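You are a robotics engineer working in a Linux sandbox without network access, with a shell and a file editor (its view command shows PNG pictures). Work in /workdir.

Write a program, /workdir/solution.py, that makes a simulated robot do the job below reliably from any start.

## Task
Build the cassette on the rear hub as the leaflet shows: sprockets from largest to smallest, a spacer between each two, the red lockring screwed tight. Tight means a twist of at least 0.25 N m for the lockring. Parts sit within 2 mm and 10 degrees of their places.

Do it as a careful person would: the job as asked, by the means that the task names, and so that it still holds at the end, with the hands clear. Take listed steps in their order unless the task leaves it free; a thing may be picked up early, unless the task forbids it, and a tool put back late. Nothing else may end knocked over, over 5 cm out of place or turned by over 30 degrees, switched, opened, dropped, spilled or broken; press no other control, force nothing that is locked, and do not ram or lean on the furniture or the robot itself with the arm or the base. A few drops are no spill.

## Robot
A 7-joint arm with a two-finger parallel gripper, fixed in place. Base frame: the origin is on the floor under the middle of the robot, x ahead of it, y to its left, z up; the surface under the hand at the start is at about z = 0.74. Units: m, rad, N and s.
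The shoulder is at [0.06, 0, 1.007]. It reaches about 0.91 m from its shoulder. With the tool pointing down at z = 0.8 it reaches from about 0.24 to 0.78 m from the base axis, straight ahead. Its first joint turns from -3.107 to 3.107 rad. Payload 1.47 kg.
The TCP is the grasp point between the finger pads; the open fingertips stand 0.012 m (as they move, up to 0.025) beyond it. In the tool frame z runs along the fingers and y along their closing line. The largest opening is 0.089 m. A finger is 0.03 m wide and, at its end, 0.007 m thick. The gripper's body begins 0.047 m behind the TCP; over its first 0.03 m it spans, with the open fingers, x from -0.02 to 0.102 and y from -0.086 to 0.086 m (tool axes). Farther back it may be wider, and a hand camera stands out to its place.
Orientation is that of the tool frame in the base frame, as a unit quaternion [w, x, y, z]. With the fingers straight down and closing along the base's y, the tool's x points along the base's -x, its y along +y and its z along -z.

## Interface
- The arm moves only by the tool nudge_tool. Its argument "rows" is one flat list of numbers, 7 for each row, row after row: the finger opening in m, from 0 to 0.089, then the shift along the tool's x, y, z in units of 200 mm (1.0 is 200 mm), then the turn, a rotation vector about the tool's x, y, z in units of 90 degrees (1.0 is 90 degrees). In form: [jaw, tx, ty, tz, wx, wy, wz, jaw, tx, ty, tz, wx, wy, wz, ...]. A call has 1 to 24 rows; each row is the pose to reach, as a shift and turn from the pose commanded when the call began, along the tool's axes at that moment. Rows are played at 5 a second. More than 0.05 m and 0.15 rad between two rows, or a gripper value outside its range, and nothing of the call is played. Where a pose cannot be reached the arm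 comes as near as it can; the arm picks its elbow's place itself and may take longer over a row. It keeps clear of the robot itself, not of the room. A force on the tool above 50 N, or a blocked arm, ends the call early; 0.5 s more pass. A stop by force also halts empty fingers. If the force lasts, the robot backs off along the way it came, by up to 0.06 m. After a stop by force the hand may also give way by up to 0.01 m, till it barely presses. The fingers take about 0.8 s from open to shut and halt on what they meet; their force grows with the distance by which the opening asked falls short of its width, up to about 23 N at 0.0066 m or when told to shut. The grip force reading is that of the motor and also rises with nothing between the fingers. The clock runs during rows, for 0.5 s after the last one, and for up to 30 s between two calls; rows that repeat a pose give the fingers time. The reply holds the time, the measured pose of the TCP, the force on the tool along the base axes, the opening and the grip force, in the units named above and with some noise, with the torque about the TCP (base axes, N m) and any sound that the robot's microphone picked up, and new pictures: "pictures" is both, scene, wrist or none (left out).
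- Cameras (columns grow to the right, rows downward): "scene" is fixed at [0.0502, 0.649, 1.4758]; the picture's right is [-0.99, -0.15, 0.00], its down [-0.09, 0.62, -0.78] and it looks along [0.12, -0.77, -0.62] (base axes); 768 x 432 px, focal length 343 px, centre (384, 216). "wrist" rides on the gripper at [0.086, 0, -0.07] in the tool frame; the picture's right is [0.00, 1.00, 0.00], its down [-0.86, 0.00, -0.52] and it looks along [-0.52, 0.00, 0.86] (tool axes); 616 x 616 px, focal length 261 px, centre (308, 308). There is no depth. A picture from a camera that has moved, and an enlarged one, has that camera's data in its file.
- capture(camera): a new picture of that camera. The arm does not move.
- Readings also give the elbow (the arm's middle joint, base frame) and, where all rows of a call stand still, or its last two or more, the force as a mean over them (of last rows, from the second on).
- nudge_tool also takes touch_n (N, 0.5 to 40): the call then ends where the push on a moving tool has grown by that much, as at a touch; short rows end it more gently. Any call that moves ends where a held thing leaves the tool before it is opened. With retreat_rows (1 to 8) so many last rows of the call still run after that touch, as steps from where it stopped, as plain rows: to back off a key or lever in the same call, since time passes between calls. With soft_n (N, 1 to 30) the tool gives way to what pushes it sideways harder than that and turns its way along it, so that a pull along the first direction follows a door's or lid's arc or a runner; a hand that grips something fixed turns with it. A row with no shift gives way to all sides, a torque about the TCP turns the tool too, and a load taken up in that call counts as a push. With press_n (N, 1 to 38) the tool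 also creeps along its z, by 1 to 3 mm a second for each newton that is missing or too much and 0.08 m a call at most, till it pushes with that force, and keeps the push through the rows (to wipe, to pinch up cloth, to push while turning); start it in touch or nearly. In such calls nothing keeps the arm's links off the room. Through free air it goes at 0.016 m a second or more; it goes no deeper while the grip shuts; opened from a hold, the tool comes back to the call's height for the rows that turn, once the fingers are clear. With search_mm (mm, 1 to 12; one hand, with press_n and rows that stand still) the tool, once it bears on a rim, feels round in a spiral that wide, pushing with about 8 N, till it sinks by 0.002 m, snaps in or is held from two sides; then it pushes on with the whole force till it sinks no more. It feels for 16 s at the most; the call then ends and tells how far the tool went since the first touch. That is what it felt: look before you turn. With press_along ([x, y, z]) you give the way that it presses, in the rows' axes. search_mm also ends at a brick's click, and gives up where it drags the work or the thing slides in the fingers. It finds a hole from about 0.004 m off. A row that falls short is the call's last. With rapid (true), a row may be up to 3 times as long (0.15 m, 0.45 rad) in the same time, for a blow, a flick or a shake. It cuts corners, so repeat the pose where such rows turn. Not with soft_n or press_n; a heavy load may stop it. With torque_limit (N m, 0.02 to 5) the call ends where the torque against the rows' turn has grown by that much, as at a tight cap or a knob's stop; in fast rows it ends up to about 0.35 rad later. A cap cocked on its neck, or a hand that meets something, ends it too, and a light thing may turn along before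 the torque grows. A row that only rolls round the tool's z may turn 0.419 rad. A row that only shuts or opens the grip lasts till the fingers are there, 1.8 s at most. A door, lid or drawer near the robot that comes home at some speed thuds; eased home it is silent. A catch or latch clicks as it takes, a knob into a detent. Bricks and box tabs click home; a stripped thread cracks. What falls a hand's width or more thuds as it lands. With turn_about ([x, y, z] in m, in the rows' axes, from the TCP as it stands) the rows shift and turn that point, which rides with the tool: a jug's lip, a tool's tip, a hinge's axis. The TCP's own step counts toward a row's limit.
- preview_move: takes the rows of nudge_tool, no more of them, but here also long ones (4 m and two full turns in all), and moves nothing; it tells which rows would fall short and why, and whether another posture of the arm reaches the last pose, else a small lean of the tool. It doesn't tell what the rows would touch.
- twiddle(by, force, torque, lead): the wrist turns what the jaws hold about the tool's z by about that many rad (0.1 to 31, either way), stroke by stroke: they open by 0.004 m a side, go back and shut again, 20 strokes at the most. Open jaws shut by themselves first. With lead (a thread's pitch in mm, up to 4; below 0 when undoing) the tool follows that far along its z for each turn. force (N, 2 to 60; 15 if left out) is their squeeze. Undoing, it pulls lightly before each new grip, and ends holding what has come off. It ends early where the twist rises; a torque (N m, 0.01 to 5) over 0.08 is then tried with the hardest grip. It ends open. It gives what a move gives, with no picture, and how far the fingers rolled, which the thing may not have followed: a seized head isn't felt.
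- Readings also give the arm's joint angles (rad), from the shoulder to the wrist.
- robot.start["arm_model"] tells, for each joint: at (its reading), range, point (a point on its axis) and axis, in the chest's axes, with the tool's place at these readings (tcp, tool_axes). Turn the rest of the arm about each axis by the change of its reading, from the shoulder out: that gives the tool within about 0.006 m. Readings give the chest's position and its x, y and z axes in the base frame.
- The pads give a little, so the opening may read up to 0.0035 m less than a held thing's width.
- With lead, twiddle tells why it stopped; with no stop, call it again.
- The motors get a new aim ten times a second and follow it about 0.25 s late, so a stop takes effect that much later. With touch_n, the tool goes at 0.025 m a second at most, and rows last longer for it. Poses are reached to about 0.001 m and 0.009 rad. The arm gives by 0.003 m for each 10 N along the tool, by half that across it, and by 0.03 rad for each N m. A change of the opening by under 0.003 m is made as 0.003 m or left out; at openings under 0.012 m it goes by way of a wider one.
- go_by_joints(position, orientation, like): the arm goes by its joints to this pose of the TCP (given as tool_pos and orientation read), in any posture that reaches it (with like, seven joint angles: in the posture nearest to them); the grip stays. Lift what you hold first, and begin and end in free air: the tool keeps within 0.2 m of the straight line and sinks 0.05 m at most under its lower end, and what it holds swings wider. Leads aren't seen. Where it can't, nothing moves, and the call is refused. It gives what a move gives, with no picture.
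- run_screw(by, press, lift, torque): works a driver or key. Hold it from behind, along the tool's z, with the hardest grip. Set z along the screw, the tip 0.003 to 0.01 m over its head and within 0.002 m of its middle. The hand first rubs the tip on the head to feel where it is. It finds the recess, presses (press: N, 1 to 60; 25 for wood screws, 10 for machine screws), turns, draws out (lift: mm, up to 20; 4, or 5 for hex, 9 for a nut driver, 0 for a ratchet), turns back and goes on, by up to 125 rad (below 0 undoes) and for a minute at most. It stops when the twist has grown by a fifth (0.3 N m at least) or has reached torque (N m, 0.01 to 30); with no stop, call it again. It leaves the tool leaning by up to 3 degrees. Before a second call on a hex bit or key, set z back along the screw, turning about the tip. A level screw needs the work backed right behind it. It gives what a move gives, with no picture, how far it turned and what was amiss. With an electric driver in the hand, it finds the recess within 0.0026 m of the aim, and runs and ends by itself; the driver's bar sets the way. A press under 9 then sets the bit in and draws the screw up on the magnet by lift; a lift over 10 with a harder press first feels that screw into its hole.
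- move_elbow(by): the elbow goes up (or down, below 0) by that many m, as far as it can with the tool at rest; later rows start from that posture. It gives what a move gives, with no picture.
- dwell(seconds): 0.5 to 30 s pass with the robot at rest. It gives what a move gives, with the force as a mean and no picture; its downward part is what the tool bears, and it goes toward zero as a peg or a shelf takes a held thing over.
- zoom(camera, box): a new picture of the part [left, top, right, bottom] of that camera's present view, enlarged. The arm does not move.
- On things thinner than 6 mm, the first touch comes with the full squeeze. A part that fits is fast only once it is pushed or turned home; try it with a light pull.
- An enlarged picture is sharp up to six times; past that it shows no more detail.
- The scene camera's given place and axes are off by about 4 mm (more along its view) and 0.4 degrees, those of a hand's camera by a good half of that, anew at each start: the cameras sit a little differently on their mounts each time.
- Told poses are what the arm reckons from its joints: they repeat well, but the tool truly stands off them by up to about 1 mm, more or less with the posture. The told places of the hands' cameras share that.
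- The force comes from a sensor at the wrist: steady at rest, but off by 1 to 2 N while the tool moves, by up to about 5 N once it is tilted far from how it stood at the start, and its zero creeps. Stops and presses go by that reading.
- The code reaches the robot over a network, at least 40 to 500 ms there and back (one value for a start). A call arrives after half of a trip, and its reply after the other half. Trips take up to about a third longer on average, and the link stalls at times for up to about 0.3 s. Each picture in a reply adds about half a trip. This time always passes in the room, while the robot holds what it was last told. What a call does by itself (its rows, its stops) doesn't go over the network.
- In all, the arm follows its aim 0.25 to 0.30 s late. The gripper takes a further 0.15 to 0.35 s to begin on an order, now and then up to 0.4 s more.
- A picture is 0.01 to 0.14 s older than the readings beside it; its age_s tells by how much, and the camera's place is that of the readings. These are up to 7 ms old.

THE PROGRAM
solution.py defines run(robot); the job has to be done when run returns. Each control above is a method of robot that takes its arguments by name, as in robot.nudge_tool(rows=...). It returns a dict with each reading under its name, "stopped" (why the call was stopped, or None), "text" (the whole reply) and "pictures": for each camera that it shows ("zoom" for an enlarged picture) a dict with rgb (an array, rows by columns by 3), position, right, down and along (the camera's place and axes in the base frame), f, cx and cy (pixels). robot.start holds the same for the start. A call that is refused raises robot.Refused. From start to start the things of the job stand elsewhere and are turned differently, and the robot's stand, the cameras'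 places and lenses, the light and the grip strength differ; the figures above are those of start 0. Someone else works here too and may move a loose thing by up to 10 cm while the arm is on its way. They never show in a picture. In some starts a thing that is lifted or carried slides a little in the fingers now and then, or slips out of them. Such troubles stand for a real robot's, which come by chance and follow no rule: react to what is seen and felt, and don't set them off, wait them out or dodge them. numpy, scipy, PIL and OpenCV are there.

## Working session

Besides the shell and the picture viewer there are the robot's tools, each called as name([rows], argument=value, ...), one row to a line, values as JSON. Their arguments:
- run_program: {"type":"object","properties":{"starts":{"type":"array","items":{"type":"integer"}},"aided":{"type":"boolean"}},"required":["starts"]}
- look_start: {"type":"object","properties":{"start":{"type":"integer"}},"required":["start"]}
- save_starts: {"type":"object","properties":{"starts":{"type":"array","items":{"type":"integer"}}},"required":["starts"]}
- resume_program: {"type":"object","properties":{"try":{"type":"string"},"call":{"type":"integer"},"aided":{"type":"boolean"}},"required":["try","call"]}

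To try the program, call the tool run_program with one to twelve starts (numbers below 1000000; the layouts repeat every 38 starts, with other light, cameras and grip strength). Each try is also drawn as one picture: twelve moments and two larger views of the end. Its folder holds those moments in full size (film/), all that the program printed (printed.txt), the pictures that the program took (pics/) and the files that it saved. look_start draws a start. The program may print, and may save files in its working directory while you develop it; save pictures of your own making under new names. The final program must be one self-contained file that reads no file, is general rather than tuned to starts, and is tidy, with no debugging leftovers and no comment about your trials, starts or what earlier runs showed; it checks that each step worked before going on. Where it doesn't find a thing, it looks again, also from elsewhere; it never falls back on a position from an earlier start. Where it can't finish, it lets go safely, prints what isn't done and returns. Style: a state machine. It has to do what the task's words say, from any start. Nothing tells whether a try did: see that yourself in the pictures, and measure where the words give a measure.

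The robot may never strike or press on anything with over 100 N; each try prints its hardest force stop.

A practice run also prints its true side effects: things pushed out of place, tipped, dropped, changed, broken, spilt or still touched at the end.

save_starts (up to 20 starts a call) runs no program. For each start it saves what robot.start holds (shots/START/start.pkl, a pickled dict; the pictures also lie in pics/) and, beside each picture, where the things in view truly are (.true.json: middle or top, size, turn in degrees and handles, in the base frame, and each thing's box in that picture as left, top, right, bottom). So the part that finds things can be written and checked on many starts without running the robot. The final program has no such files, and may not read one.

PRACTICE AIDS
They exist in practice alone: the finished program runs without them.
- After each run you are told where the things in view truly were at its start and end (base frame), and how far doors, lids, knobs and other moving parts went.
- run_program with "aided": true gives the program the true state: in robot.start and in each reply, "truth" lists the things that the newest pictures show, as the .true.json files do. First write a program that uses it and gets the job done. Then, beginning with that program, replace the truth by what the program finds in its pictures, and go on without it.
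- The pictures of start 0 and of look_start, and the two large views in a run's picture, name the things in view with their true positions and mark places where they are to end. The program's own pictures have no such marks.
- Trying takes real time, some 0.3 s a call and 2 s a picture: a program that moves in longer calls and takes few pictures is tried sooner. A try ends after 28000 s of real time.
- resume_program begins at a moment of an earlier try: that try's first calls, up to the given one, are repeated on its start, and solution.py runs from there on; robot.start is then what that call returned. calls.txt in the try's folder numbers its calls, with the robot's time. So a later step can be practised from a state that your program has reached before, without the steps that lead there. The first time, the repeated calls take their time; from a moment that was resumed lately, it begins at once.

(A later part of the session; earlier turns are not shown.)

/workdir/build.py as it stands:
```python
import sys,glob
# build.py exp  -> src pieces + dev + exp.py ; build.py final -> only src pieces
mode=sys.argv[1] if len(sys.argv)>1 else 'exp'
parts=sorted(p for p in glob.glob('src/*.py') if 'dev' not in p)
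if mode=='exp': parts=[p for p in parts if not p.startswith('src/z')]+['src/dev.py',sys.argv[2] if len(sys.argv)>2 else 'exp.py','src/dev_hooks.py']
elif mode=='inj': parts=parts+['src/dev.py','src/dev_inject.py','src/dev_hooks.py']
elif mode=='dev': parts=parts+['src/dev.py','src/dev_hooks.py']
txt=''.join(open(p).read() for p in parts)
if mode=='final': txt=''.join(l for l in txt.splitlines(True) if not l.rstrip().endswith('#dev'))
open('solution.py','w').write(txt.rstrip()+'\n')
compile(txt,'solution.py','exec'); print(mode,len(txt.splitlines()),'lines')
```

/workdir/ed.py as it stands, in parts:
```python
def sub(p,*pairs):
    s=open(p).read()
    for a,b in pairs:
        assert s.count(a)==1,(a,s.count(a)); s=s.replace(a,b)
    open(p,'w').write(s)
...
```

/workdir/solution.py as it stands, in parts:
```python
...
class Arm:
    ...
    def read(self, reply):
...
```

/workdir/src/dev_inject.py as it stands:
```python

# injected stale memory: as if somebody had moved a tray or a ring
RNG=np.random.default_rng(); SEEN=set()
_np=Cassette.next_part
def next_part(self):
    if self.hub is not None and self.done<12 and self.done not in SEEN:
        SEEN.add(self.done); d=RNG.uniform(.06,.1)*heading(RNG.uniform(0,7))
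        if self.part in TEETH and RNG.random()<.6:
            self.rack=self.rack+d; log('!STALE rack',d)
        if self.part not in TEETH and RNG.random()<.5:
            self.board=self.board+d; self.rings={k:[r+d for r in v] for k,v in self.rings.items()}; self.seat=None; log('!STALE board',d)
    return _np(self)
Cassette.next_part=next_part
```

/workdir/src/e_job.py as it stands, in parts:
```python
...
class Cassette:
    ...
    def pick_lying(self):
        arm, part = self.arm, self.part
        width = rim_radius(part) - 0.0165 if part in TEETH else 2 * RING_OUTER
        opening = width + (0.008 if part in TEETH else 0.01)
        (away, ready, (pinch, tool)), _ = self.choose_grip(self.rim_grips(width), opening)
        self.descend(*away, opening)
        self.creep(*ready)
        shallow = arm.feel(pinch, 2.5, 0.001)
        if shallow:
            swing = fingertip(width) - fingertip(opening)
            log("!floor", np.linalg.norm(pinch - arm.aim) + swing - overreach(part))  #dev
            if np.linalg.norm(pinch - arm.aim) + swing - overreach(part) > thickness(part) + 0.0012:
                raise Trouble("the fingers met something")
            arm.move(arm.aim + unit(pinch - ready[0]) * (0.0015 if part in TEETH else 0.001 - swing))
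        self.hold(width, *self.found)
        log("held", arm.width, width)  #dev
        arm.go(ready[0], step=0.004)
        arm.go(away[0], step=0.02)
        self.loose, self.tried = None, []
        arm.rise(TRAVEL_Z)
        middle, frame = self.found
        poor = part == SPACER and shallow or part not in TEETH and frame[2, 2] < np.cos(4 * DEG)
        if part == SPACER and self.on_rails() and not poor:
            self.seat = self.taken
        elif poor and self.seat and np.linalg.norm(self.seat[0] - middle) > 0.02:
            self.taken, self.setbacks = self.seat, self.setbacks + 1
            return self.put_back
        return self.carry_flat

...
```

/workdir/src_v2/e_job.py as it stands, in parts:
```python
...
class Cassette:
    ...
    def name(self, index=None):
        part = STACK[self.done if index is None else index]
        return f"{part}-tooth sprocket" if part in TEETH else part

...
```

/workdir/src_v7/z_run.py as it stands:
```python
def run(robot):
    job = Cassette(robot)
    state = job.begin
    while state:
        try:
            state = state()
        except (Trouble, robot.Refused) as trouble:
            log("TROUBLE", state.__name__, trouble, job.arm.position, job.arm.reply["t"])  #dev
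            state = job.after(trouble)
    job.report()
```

run_program(starts=[130,136,147,128,121])

```text
start 130: the program ran to its end; ended at 1293 s after 513 calls; force stops 0; side effects: none; picture: runs/060_start130/film.png
truly, at the start (base frame, m): twenty-eight tooth sprocket middle [0.8, 0.073, 0.806], turned -64.0 degrees; sprocket spacer middle [0.607, -0.296, 0.759], turned -122.0 degrees; twenty-four tooth sprocket middle [0.745, 0.185, 0.798], turned -64.0 degrees; sprocket spacer middle [0.567, -0.36, 0.759], turned -122.0 degrees; twenty-one tooth sprocket middle [0.701, 0.163, 0.793], turned -64.0 degrees; sprocket spacer middle [0.527, -0.423, 0.759], turned -122.0 degrees; eighteen tooth sprocket middle [0.757, 0.051, 0.787], turned -64.0 degrees; sprocket spacer middle [0.671, -0.337, 0.759], turned -122.0 degrees; sixteen tooth sprocket middle [0.713, 0.03, 0.783], turned -63.0 degrees; sprocket spacer middle [0.632, -0.4, 0.759], turned -122.0 degrees; fourteen tooth sprocket middle [0.658, 0.142, 0.779], turned -63.0 degrees; lockring middle [0.592, -0.464, 0.761], turned -122.0 degrees
truly, at the end (base frame, m): twenty-eight tooth sprocket middle [0.71, -0.15, 0.859], turned 110.0 degrees; twenty-four tooth sprocket middle [0.71, -0.15, 0.864], turned 149.0 degrees; twenty-one tooth sprocket middle [0.71, -0.15, 0.87], turned 150.0 degrees; eighteen tooth sprocket middle [0.71, -0.15, 0.875], turned 149.0 degrees; sixteen tooth sprocket middle [0.71, -0.15, 0.881], turned 150.0 degrees; fourteen tooth sprocket middle [0.71, -0.15, 0.886], turned 153.0 degrees; lockring middle [0.71, -0.15, 0.892], turned 6.0 degrees; leaflet middle [0.98, -0.135, 0.873], turned -93.0 degrees; sprocket rack middle [0.732,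 0.106, 0.751], turned -63.0 degrees; spacer board middle [0.6, -0.38, 0.748], turned -122.0 degrees
spacer: the board has been moved
spacer: the board has been moved
lockring: the board has been moved
The cassette is built and its lockring is tight.

start 136: the program ran to its end; ended at 1196 s after 528 calls; force stops 0; side effects: none; picture: runs/060_start136/film.png
truly, at the start (base frame, m): twenty-eight tooth sprocket middle [0.487, -0.457, 0.806], turned -108.0 degrees; sprocket spacer middle [0.149, -0.561, 0.759], turned -103.0 degrees; twenty-four tooth sprocket middle [0.524, -0.338, 0.798], turned -108.0 degrees; sprocket spacer middle [0.133, -0.635, 0.759], turned -103.0 degrees; twenty-one tooth sprocket middle [0.477, -0.323, 0.793], turned -108.0 degrees; sprocket spacer middle [0.116, -0.708, 0.759], turned -103.0 degrees; eighteen tooth sprocket middle [0.44, -0.442, 0.787], turned -108.0 degrees; sprocket spacer middle [0.224, -0.578, 0.759], turned -103.0 degrees; sixteen tooth sprocket middle [0.394, -0.428, 0.783], turned -107.0 degrees; sprocket spacer middle [0.207, -0.652, 0.759], turned -103.0 degrees; fourteen tooth sprocket middle [0.431, -0.309, 0.779], turned -107.0 degrees; lockring middle [0.19, -0.725, 0.761], turned -103.0 degrees; sprocket rack middle [0.46, -0.386, 0.751], turned -107.0 degrees
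truly, at the end (base frame, m): twenty-eight tooth sprocket middle [0.361, -0.573, 0.859], turned 106.0 degrees; twenty-four tooth sprocket middle [0.36, -0.573, 0.864], turned 104.0 degrees; twenty-one tooth sprocket middle [0.36, -0.573, 0.87], turned 105.0 degrees; eighteen tooth sprocket middle [0.36, -0.573, 0.875], turned 105.0 degrees; sixteen tooth sprocket middle [0.36, -0.573, 0.881], turned 105.0 degrees; fourteen tooth sprocket middle [0.361, -0.573, 0.886], turned 101.0 degrees; lockring middle [0.361, -0.573, 0.892], turned -58.0 degrees; spacer board middle [0.17, -0.643, 0.748], turned -103.0 degrees; leaflet middle [0.56, -0.76, 0.873], turned -145.0 degrees; sprocket rack middle [0.456, -0.384, 0.751], turned -107.0 degrees
spacer: the board has been moved
spacer: it has shifted in the fingers
lockring: the board has been moved
The cassette is built and its lockring is tight.

start 147: the program ran to its end; ended at 1581 s after 633 calls; force stops 0; side effects: none; picture: runs/060_start147/film.png
truly, at the start (base frame, m): twenty-eight tooth sprocket middle [0.606, 0.037, 0.806], turned -61.0 degrees; sprocket spacer middle [0.553, -0.305, 0.759], turned -104.0 degrees; twenty-four tooth sprocket middle [0.545, 0.146, 0.798], turned -61.0 degrees; sprocket spacer middle [0.534, -0.378, 0.759], turned -104.0 degrees; twenty-one tooth sprocket middle [0.502, 0.121, 0.793], turned -61.0 degrees; sprocket spacer middle [0.516, -0.45, 0.759], turned -104.0 degrees; eighteen tooth sprocket middle [0.564, 0.013, 0.787], turned -61.0 degrees; sprocket spacer middle [0.627, -0.324, 0.759], turned -104.0 degrees; sixteen tooth sprocket middle [0.521, -0.011, 0.783], turned -60.0 degrees; sprocket spacer middle [0.608, -0.397, 0.759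], turned -104.0 degrees; fourteen tooth sprocket middle [0.46, 0.098, 0.779], turned -60.0 degrees; lockring middle [0.589, -0.469, 0.761], turned -104.0 degrees; spacer board middle [0.571, -0.387, 0.748], turned -104.0 degrees
truly, at the end (base frame, m): twenty-eight tooth sprocket middle [0.61, -0.15, 0.859], turned 150.0 degrees; twenty-four tooth sprocket middle [0.61, -0.15, 0.864], turned 148.0 degrees; twenty-one tooth sprocket middle [0.61, -0.15, 0.87], turned 149.0 degrees; eighteen tooth sprocket middle [0.61, -0.15, 0.875], turned -92.0 degrees; sixteen tooth sprocket middle [0.61, -0.15, 0.881], turned 149.0 degrees; fourteen tooth sprocket middle [0.61, -0.15, 0.886], turned 148.0 degrees; lockring middle [0.61, -0.15, 0.892], turned -17.0 degrees; leaflet middle [0.868, -0.092, 0.873], turned -77.0 degrees; sprocket rack middle [0.535, 0.066, 0.751], turned -60.0 degrees; spacer board middle [0.571, -0.387, 0.748], turned -104.0 degrees
spacer: the board has been moved
18-tooth sprocket: it slipped out of the fingers
18-tooth sprocket: it slipped out of the fingers
spacer: the board has been moved
spacer: it has shifted in the fingers
lockring: the board has been moved
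lockring: it has shifted in the fingers
The cassette is built and its lockring is tight.

start 128: the program ran to its end; ended at 1216 s after 506 calls; force stops 0; side effects: none; picture: runs/060_start128/film.png
truly, at the start (base frame, m): twenty-eight tooth sprocket middle [0.527, 0.427, 0.806], turned -105.0 degrees; sprocket spacer middle [0.53, 0.221, 0.759], turned -89.0 degrees; twenty-four tooth sprocket middle [0.559, 0.548, 0.798], turned -105.0 degrees; sprocket spacer middle [0.531, 0.146, 0.759], turned -89.0 degrees; twenty-one tooth sprocket middle [0.511, 0.56, 0.793], turned -105.0 degrees; sprocket spacer middle [0.531, 0.071, 0.759], turned -89.0 degrees; eighteen tooth sprocket middle [0.48, 0.439, 0.787], turned -105.0 degrees; sprocket spacer middle [0.606, 0.222, 0.759], turned -89.0 degrees; sixteen tooth sprocket middle [0.433, 0.452, 0.783], turned -105.0 degrees; sprocket spacer middle [0.607, 0.147, 0.759], turned -89.0 degrees; fourteen tooth sprocket middle [0.465, 0.573, 0.779], turned -105.0 degrees; lockring middle [0.608, 0.072, 0.761], turned -89.0 degrees
truly, at the end (base frame, m): twenty-eight tooth sprocket middle [0.61, 0.4, 0.859], turned -170.0 degrees; twenty-four tooth sprocket middle [0.61, 0.4, 0.864], turned -170.0 degrees; twenty-one tooth sprocket middle [0.61, 0.401, 0.87], turned -170.0 degrees; eighteen tooth sprocket middle [0.61, 0.4, 0.875], turned -170.0 degrees; sixteen tooth sprocket middle [0.61, 0.401, 0.881], turned -171.0 degrees; fourteen tooth sprocket middle [0.61, 0.4, 0.886], turned -174.0 degrees; lockring middle [0.61, 0.4, 0.892], turned 56.0 degrees; sprocket rack middle [0.497, 0.497, 0.751], turned -105.0 degrees; leaflet middle [0.849, 0.389, 0.873], turned -74.0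 degrees; spacer board middle [0.569, 0.147, 0.748], turned -89.0 degrees
spacer: the board has been moved
spacer: the board has been moved
spacer: the board has been moved
The cassette is built and its lockring is tight.

start 121: the program ran to its end; ended at 1544 s after 586 calls; force stops 0; side effects: none; picture: runs/060_start121/film.png
truly, at the start (base frame, m): twenty-eight tooth sprocket middle [0.559, 0.444, 0.806], turned -86.0 degrees; sprocket spacer middle [0.548, 0.113, 0.759], turned -98.0 degrees; twenty-four tooth sprocket middle [0.548, 0.568, 0.798], turned -86.0 degrees; sprocket spacer middle [0.537, 0.039, 0.759], turned -98.0 degrees; twenty-one tooth sprocket middle [0.499, 0.564, 0.793], turned -86.0 degrees; sprocket spacer middle [0.527, -0.035, 0.759], turned -98.0 degrees; eighteen tooth sprocket middle [0.51, 0.44, 0.787], turned -86.0 degrees; sprocket spacer middle [0.623, 0.102, 0.759], turned -98.0 degrees; sixteen tooth sprocket middle [0.462, 0.436, 0.783], turned -85.0 degrees; sprocket spacer middle [0.613, 0.028, 0.759], turned -98.0 degrees; fourteen tooth sprocket middle [0.451, 0.56, 0.779], turned -85.0 degrees; lockring middle [0.602, -0.046, 0.761], turned -98.0 degrees
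truly, at the end (base frame, m): twenty-eight tooth sprocket middle [0.61, 0.3, 0.859], turned -170.0 degrees; twenty-four tooth sprocket middle [0.61, 0.3, 0.864], turned -170.0 degrees; twenty-one tooth sprocket middle [0.61, 0.301, 0.87], turned -170.0 degrees; eighteen tooth sprocket middle [0.61, 0.3, 0.875], turned -170.0 degrees; sixteen tooth sprocket middle [0.61, 0.3, 0.881], turned -170.0 degrees; fourteen tooth sprocket middle [0.61, 0.3, 0.886], turned -170.0 degrees; lockring middle [0.61, 0.3, 0.892], turned 43.0 degrees; leaflet middle [0.832, 0.236, 0.873], turned -93.0 degrees; sprocket rack middle [0.506, 0.5, 0.751], turned -85.0 degrees; spacer board middle [0.575, 0.033, 0.748], turned -98.0 degrees
The cassette is built and its lockring is tight.
```

```bash
cd /workdir; for s in 121 147; do echo == $s; grep -E '^\[[0-9]+\] (!|TROUBLE|tray|ring )' runs/060_start$s/log.txt | grep -v '!true' | cut -c1-130 | head -62; done
```

```text
== 121
[17] !STALE rack [-0.0415  0.05    0.    ]
[19] tray [0.5105 0.496  0.75  ] 1.6755 1
[21] tray [0.5065 0.5    0.75  ] 1.6755 1
[53] !STALE board [0.0229 0.0927 0.    ]
[55] ring [array([0.537 , 0.0387, 0.7588])] [0.5493 0.0538 0.7588]
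[84] !STALE rack [-0.0372  0.0916  0.    ]
[86] tray [0.5094 0.4956 0.75  ] 1.6755 1
[88] tray [0.5054 0.4996 0.75  ] 1.6755 1
[119] !STALE board [0.0525 0.0701 0.    ]
[121] ring [] [0.6879 0.1873 0.7588]
[123] tray [0.6513 0.1968 0.75  ] 1.4137 1
[125] ring [] [0.6127 0.1983 0.7588]
[127] tray [0.6513 0.1968 0.75  ] 4.5553 1
[129] ring [] [0.6988 0.2618 0.7588]
[131] tray [0.6513 0.1968 0.75  ] 4.5553 1
[133] ring [] [0.6236 0.2728 0.7588]
[135] tray [0.6513 0.1968 0.75  ] 4.5553 1
[142] !glimpse spacer [0.6109 0.2965 0.877 ] 0.1529
[146] !glimpse spacer [0.6121 0.0274 0.7592] 0.4109
[150] !close spacer [0.6121 0.0273 0.7598] 0.7055 0.6173
[179] !STALE rack [0.0819 0.02   0.    ]
[181] tray [0.5072 0.4996 0.75  ] 1.6755 1
[183] tray [0.5072 0.4996 0.75  ] 1.6755 1
[220] !glimpse spacer [0.6149 0.2946 0.8787] 0.176
[224] !glimpse spacer [0.6229 0.1014 0.76  ] 0.3733
[228] !close spacer [0.623  0.1015 0.7597] 1.4364 0.5816
[257] !STALE rack [0.0653 0.0597 0.    ]
[259] tray [0.5085 0.4954 0.75  ] 1.6232 1
[261] tray [0.5085 0.4994 0.75  ] 1.6755 1
[298] !glimpse spacer [0.6125 0.2984 0.8779] 0.2083
[302] !glimpse spacer [0.5478 0.1124 0.7599] 0.3638
[306] !close spacer [0.5477 0.1125 0.7599] 0.5539 0.5659
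[334] !STALE rack [ 0.0209 -0.0744  0.    ]
[336] tray [0.5054 0.5009 0.75  ] 1.6755 1
[338] tray [0.5054 0.5009 0.75  ] 1.6755 1
[368] !STALE board [ 0.0235 -0.066   0.    ]
[375] !glimpse spacer [0.6089 0.2967 0.8893] 0.1441
[379] !glimpse spacer [0.8606 0.2074 0.7802] 0.4365
[383] !close spacer [0.8456 0.1944 0.7704] 45.182 0.3366
[387] !glimpse spacer [0.7893 0.404  0.7758] 0.3751
[391] !close spacer [0.7945 0.3983 0.761 ] 81.1182 0.2952
[397] !glimpse spacer [0.6423 0.2825 0.762 ] 0.2537
[403] !close spacer [0.6355 0.3084 0.7495] 25.8524 0.1816
[424] !glimpse spacer [ 0.5274 -0.0345  0.7627] 0.2799
[428] !close spacer [ 0.5266 -0.0362  0.76  ] 0.8437 0.5641
[456] !STALE rack [0.016  0.0802 0.    ]
[458] tray [0.5054 0.4972 0.75  ] 1.6232 1
[460] tray [0.5054 0.4972 0.75  ] 1.6755 1
[492] ring [] [0.7015 0.0457 0.7615]
[494] tray [0.6749 0.1307 0.75  ] 4.5553 1
[501] !glimpse lockring [0.5759 0.3434 0.8933] 0.0949
[505] !glimpse lockring [ 0.6018 -0.0467  0.7621] 0.4987
[509] !close lockring [ 0.6023 -0.0471  0.7608] 1.2814 0.52
== 147
[19] tray [0.536 0.066 0.75 ] 2.0944 1
[53] ring [array([ 0.5157, -0.4509,  0.7588])] [ 0.5185 -0.4535  0.7588]
[82] !STALE rack [-0.0899 -0.025   0.    ]
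[84] tray [0.5341 0.065  0.75  ] 2.0944 1
[86] tray [0.5341 0.065  0.75  ] 2.0944 1
[117] !STALE board [-0.07   -0.0665  0.    ]
[119] ring [] [ 0.4673 -0.4468  0.7588]
[121] tray [ 0.57   -0.3925  0.75  ] 1.309 1
[123] tray [ 0.57   -0.3925  0.75  ] 1.309 1
[124] !board [ 0.57   -0.3925  0.75  ] {'spacer': [array([ 0.6077, -0.397 ,  0.7588]), array([ 0.6264, -0.3244,  0.7588]), array([
[124] TROUBLE view_board the board has been moved [ 0.5338 -0.3502  1.0342] 278.9
[127] ring [array([ 0.6079, -0.3971,  0.7588])] [ 0.6077 -0.397   0.7588]
[165] tray [0.5341 0.065  0.75  ] 2.0944 1
[197] ring [array([ 0.5345, -0.3783,  0.7588])] [ 0.5342 -0.378   0.7588]
[228] tray [0.5341 0.065  0.75  ] 2.0944 1
[238] TROUBLE carry_edgewise it slipped out of the fingers [0.5521 0.0022 1.0124] 573.8
[256] !glimpse 18 [ 0.5354 -0.0084  0.7838] 0.2863
[260] !close 18 [ 0.5354 -0.0084  0.7839] 62.2613 0.4535
[269] TROUBLE carry_flat it slipped out of the fingers [ 0.6193 -0.0389  0.9987] 648.5
[288] !glimpse 18 [ 0.613  -0.0555  0.7565] 0.5857
[292] !close 18 [ 0.6132 -0.0554  0.756 ] 19.7064 0.6587
[321] ring [array([ 0.6267, -0.3246,  0.7588])] [ 0.6264 -0.3244  0.7588]
[349] !STALE rack [-0.0557  0.0623  0.    ]
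[351] tray [0.5344 0.0633 0.75  ] 2.0944 1
[353] tray [0.5344 0.0673 0.75  ] 2.0944 1
[383] !STALE board [0.0725 0.021  0.    ]
[385] ring [] [ 0.6252 -0.2843  0.7588]
[387] tray [ 0.5705 -0.3915  0.75  ] 1.309 1
[389] tray [ 0.5705 -0.3915  0.75  ] 1.309 1
[390] !board [ 0.5705 -0.3915  0.75  ] {'spacer': [array([ 0.5529, -0.3051,  0.7588])], 'lockring': [array([ 0.5899, -0.4698,  0.7
[390] TROUBLE view_board the board has been moved [ 0.5237 -0.3632  1.0338] 928.7
[393] ring [array([ 0.5534, -0.3055,  0.7588])] [ 0.5529 -0.3051  0.7588]
[413] !axle not felt
[413] TROUBLE fit_flat it has shifted in the fingers [ 0.6094 -0.1504  0.9213] 995.3
[423] ring [array([ 0.5533, -0.3056,  0.7588])] [ 0.5534 -0.3055  0.7588]
[458] !STALE rack [-0.0404  0.0703  0.    ]
[460] tray [0.5339 0.0656 0.75  ] 2.0944 1
[462] tray [0.5339 0.0656 0.75  ] 2.0944 1
[499] !STALE board [-0.0432 -0.0535  0.    ]
[501] ring [] [ 0.5467 -0.5233  0.7615]
[503] tray [ 0.5714 -0.385   0.75  ] 1.309 1
[505] tray [ 0.5714 -0.389   0.75  ] 1.309 1
[506] !board [ 0.5714 -0.389   0.75  ] {'spacer': [], 'lockring': [array([ 0.59  , -0.4702,  0.7615])]}
[506] TROUBLE view_board the board has been moved [ 0.5344 -0.3437  1.0342] 1216.2
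[509] ring [array([ 0.5897, -0.4698,  0.7615])] [ 0.59   -0.4702  0.7615]
[541] TROUBLE fit_flat it has shifted in the fingers [ 0.6115 -0.1491  0.9221] 1305.3
[551] ring [array([ 0.5905, -0.4676,  0.7615])] [ 0.5897 -0.4698  0.7615]
```

```bash
cd /workdir && awk -F'[][]' '$2>=393 && $2<=440 || $2>=509 && $2<=575' runs/060_start147/log.txt | cut -c1-130; echo; grep -B9 -A2 'shifted' runs/060_start136/log.txt | cut -c1-130; grep -E '^(40[3-9]|41[0-3]) ' runs/060_start147/trace.txt | cut -c1-210
```

```text
[393] ring [array([ 0.5534, -0.3055,  0.7588])] [ 0.5529 -0.3051  0.7588]
[393] grip [ 0.  0. -1.] -105.0 0.0327
[398] held 0.041 0.042
[404] lowered 0.0495 0.0496
[411] felt [ 3.7 -1.8  0. ] 0.0169 0.0021
[413] !axle not felt
[413] TROUBLE fit_flat it has shifted in the fingers [ 0.6094 -0.1504  0.9213] 995.3
[421] == part spacer
[423] ring [array([ 0.5533, -0.3056,  0.7588])] [ 0.5534 -0.3055  0.7588]
[423] grip [ 0.  0. -1.] -105.0 0.0327
[428] held 0.041 0.042
[434] lowered 0.0497 0.0496
[509] ring [array([ 0.5897, -0.4698,  0.7615])] [ 0.59   -0.4702  0.7615]
[509] grip [-0.0271 -0.101  -0.9945] -105.0 0.0345
[514] held 0.0407 0.042
[520] lowered 0.0499 0.0503
[527] felt [-2.6  0.1 -0.3] 0.0129 0.0007
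[534] felt [0.9 0.7 0.1] 0.0134 0.001
[541] felt [0.3 0.3 0. ] 0.0136 0.001
[541] TROUBLE fit_flat it has shifted in the fingers [ 0.6115 -0.1491  0.9221] 1305.3
[549] == part lockring
[551] ring [array([ 0.5905, -0.4676,  0.7615])] [ 0.5897 -0.4698  0.7615]
[551] grip [-0.0271 -0.101  -0.9945] -105.0 0.0345
[556] held 0.0407 0.042
[562] lowered 0.0501 0.0503
[569] felt [-0.6  0.3 -0.1] 0.0118 0.0002
[571] lowered 0.0413 0.0348

[258] felt [ 1.5  0.  -1.2] 0.0122 0.0002
[260] lowered 0.0329 0.0327
[268] pressed 0.0004 0.0244
[269] == part spacer
[271] ring [array([ 0.206 , -0.6523,  0.7588])] [ 0.2063 -0.6523  0.7588]
[271] grip [ 0.  0. -1.] -102.0 0.0327
[278] held 0.0411 0.042
[284] lowered 0.0489 0.0496
[287] !axle not felt
[287] TROUBLE fit_flat it has shifted in the fingers [ 0.3598 -0.573   0.92  ] 609.0
[295] == part spacer
[297] ring [array([ 0.2048, -0.6521,  0.7588])] [ 0.206  -0.6523  0.7588]
403 nudge_tool {} (3, [0.0, 0.0, 0.0, 38.4, 0.0, 0.0, 0.0]) -> 963.7 [0.6098, -0.1503, 0.9368] F [-0.16, -0.01, -0.66] T [0.02, -0.06, -0.01] w 0.041 J   
404 nudge_tool {'touch_n': 2.0} (16, [0.0, 0.0, 0.0, 15.4, 0.0, 0.0, 0.0]) -> 967.7 [0.6097, -0.1503, 0.9211] F [-0.2, 0.1, 0.2] T [-0.01, -0.03, -0.01] w 0.041 J   
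405 nudge_tool {} (3, [0.0, 0.0, 0.0, 0.0, 0.0, 0.0, 0.0]) -> 969.1 [0.6099, -0.1503, 0.9214] F [-0.33, 0.24, 0.14] T [-0.02, -0.05, 0.0] w 0.041 J   
406 nudge_tool {'touch_n': 1.5} (22, [0.0, 25.5, 4.9, 0.0, 0.0, 0.0, 0.0]) -> 972.7 [0.6211, -0.1427, 0.9212] F [-1.1, -0.2, -0.1] T [0.0, -0.05, -0.01] w 0.041 J  stopped in row 14: the force on the tool chang
407 nudge_tool {} (5, [0.0, -13.4, -2.6, 0.0, 0.0, 0.0, 0.0]) -> 974.5 [0.6098, -0.1505, 0.9213] F [-0.44, 0.21, -0.06] T [-0.04, -0.02, -0.01] w 0.041 J   
408 nudge_tool {'touch_n': 1.5} (22, [0.0, -8.6, -24.5, 0.0, 0.0, 0.0, 0.0]) -> 978.6 [0.5953, -0.1432, 0.9213] F [-0.2, -0.3, -0.1] T [0.01, -0.06, -0.02] w 0.041 J  stopped in row 16: the force on the tool ch
409 nudge_tool {} (6, [0.0, 5.3, 15.3, 0.0, 0.0, 0.0, 0.0]) -> 980.6 [0.6095, -0.1502, 0.9213] F [-0.33, 0.15, -0.03] T [-0.03, -0.06, -0.01] w 0.041 J   
410 nudge_tool {'touch_n': 1.5} (22, [0.0, -17.0, 19.7, 0.0, 0.0, 0.0, 0.0]) -> 985.4 [0.6109, -0.1714, 0.9216] F [-1.2, 0.5, 0.3] T [-0.01, -0.03, 0.0] w 0.041 J  stopped in row 20: the force on the tool chang
411 nudge_tool {} (7, [0.0, 13.7, -15.9, 0.0, 0.0, 0.0, 0.0]) -> 987.6 [0.6097, -0.1497, 0.9212] F [-0.34, 0.21, 0.06] T [-0.01, -0.07, -0.01] w 0.041 J   
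412 nudge_tool {'touch_n': 1.5} (22, [0.0, 25.5, 4.9, 0.0, 0.0, 0.0, 0.0]) -> 992.9 [0.6314, -0.1351, 0.9214] F [-0.5, 0.1, 0.0] T [-0.01, -0.07, -0.01] w 0.041 J   
413 nudge_tool {} (8, [0.0, -25.5, -4.9, 0.0, 0.0, 0.0, 0.0]) -> 995.3 [0.6094, -0.1504, 0.9213] F [-0.29, 0.24, -0.01] T [-0.03, -0.04, -0.01] w 0.041 J   
```

```bash
cd /workdir && cp src/dev_inject.py src/dev_inject_stale.py && python3 build.py final && python3 - <<'E'
import ast,re,collections
s=open('solution.py').read(); t=ast.parse(s)
words=collections.Counter()
for n in ast.walk(t):
    if isinstance(n,ast.Name) and isinstance(n.ctx,ast.Load): words[n.id]+=1
    if isinstance(n,ast.Attribute) and isinstance(n.ctx,ast.Load): words[n.attr]+=1
for n in ast.walk(t):
    if isinstance(n,(ast.FunctionDef,ast.ClassDef)) and not words[n.name] and not n.name.startswith('__'): print('unused def',n.name)
    if isinstance(n,ast.Attribute) and isinstance(n.ctx,ast.Store) and not words[n.attr]: print('unused attr',n.attr,n.lineno)
for n in t.body:
    if isinstance(n,ast.Assign):
        for m in ast.walk(n):
            if isinstance(m,ast.Name) and isinstance(m.ctx,ast.Store) and not words[m.id]: print('unused const',m.id)
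for f in ast.walk(t):
    if isinstance(f,ast.FunctionDef):
        L={m.id for m in ast.walk(f) if isinstance(m,ast.Name) and isinstance(m.ctx,ast.Load)}
        S={m.id for m in ast.walk(f) if isinstance(m,ast.Name) and isinstance(m.ctx,ast.Store)}|{a.arg for a in f.args.args}
        if S-L-{'_','self'}: print('unused local',f.name,S-L-{'_','self'})
print('long',[(i+1,len(l)) for i,l in enumerate(s.splitlines()) if len(l)>118])
print(re.findall(r'\b(?:log|snap|keep|truth|checkpoint|open|pickle)\w*\(',s))
E
grep -n "#" solution.py | grep -viE '^\d*$' | cut -c1-150 | sed -n 1,12p; grep -c "print(" solution.py; python3 -m pyflakes solution.py 2>&1 | head -3; python3 -m pycodestyle --max-line-length=120 solution.py 2>&1 | head -3
```

```text
final 1557 lines
unused def run
unused local pick_lying {'tool'}
long [(1084, 119)]
['log(', 'log(', 'log(', 'log(']
20:TRAVEL_Z = 0.975            # height of the TCP at which the fingers clear everything
21:EYE_Z = 1.05                # height of the hand camera for close looks
23:# The hand camera in tool axes, and the right half of the hand's outline in its picture, in focal lengths.
28:# The hub; heights are counted from the top of its upper flange.
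35:# The parts. A sprocket goes by its number of teeth.
41:TOOTH_SHARES = np.array([0.075, 0.18, 0.30, 0.40, 0.5])          # of a pitch, from a tooth's middle
42:TOOTH_RISES = np.array([2.8, 0.0, -2.6, -3.7, -4.0]) / 1000      # over the pitch circle
43:BORE_ANGLES = np.array([-10, 0, 10, 10.3, 20, 29.7]) * DEG       # the bore's corners over one spline
46:# The trays. A sprocket's slot lies so far to the right of and behind the rack's middle.
53:# ---------------------------------------------------------------- geometry
129:# ---------------------------------------------------------------- pictures
341:        # The square of a slope keeps an edge's direction and drops its sign.
2
python3.13: No module named pyflakes
python3.13: No module named pycodestylegrep: warning: stray \ before d
```

```bash
cd /workdir && python3 - <<'E'
from ed import *
sub('src/e_job.py',('(away, ready, (pinch, tool)), _ =','(away, ready, (pinch, _)), _ ='))
for f,h in (('src/c1_hub.py','finding the hub'),('src/c2_parts.py','finding the parts')):
    s=open(f).read()
    open(f,'w').write('# '+'-'*64+' '+h+'\n\n'+s)
sub('src/z_run.py',('except (Trouble, robot.Refused) as trouble:','except (Trouble, robot.Refused, np.linalg.LinAlgError) as trouble:'))
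E
python3 build.py final; sed -n 1084,1090p solution.py; grep -n -B3 -A2 "^# -----" solution.py | cut -c1-100 | head -50; tail -14 solution.py
```

```text
final 1561 lines
    def room(self, poses, opening):
        """How far the hand stays from the table, the hub and the other sprockets on its way through poses."""
        hand, poses = hand_points(opening), [(poses[0][0] + UP * 0.075, poses[0][1])] + poses
        points = np.concatenate([position + hand @ tool.T for (start, _), (end, tool) in zip(poses, poses[1:])
                                 for position in np.linspace(end, start, 2 + int(np.linalg.norm(end - start) / 0.03))])
        stack = (rim_radius(TEETH[0]), self.top / 2) if self.done else (0.03, SEAT)
        obstacles = [(self.hub - UP * 0.05, UP, 0.032, 0.05), (self.hub + UP * self.top / 2, UP, *stack),
50-SLOT_Z, RAIL_Z = TABLE_Z + 0.007, TABLE_Z + 0.017
51-
52-
53:# ---------------------------------------------------------------- geometry
54-
55-def unit(v):
--
126-    """The arm has no good posture for a pose."""
127-
128-
129:# ---------------------------------------------------------------- pictures
130-
131-class View:
--
242-    return feet
243-
244-
245:# ---------------------------------------------------------------- finding the hub
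246-
247-def find_holes(view, guess, reach):
--
317-    return np.ptp(view.sample(light, points).mean(-1), axis=-1).mean()
318-
319-
320:# ---------------------------------------------------------------- finding the parts
321-
322-def outline(part):
--
548-    return rings
549-
550-
551:# ---------------------------------------------------------------- the arm
552-
553-class Linkage:
--
784-        return View(self.robot.zoom(camera="wrist", box=box)["pictures"]["zoom"], self.mount)
785-
786-
787:# ---------------------------------------------------------------- the job
788-
789-PINCH_RADIUS = 0.0195       # the fingertips reach this near to a standing sprocket's middle
    def report(self):
        missing = ", ".join(map(name_of, STACK[self.done:]))
        print(f"Not done: {missing}." if missing else "The cassette is built and its lockring is tight.")


def run(robot):
    job = Cassette(robot)
    state = job.begin
    while state:
        try:
            state = state()
        except (Trouble, robot.Refused, np.linalg.LinAlgError) as trouble:
            state = job.after(trouble)
    job.report()
```

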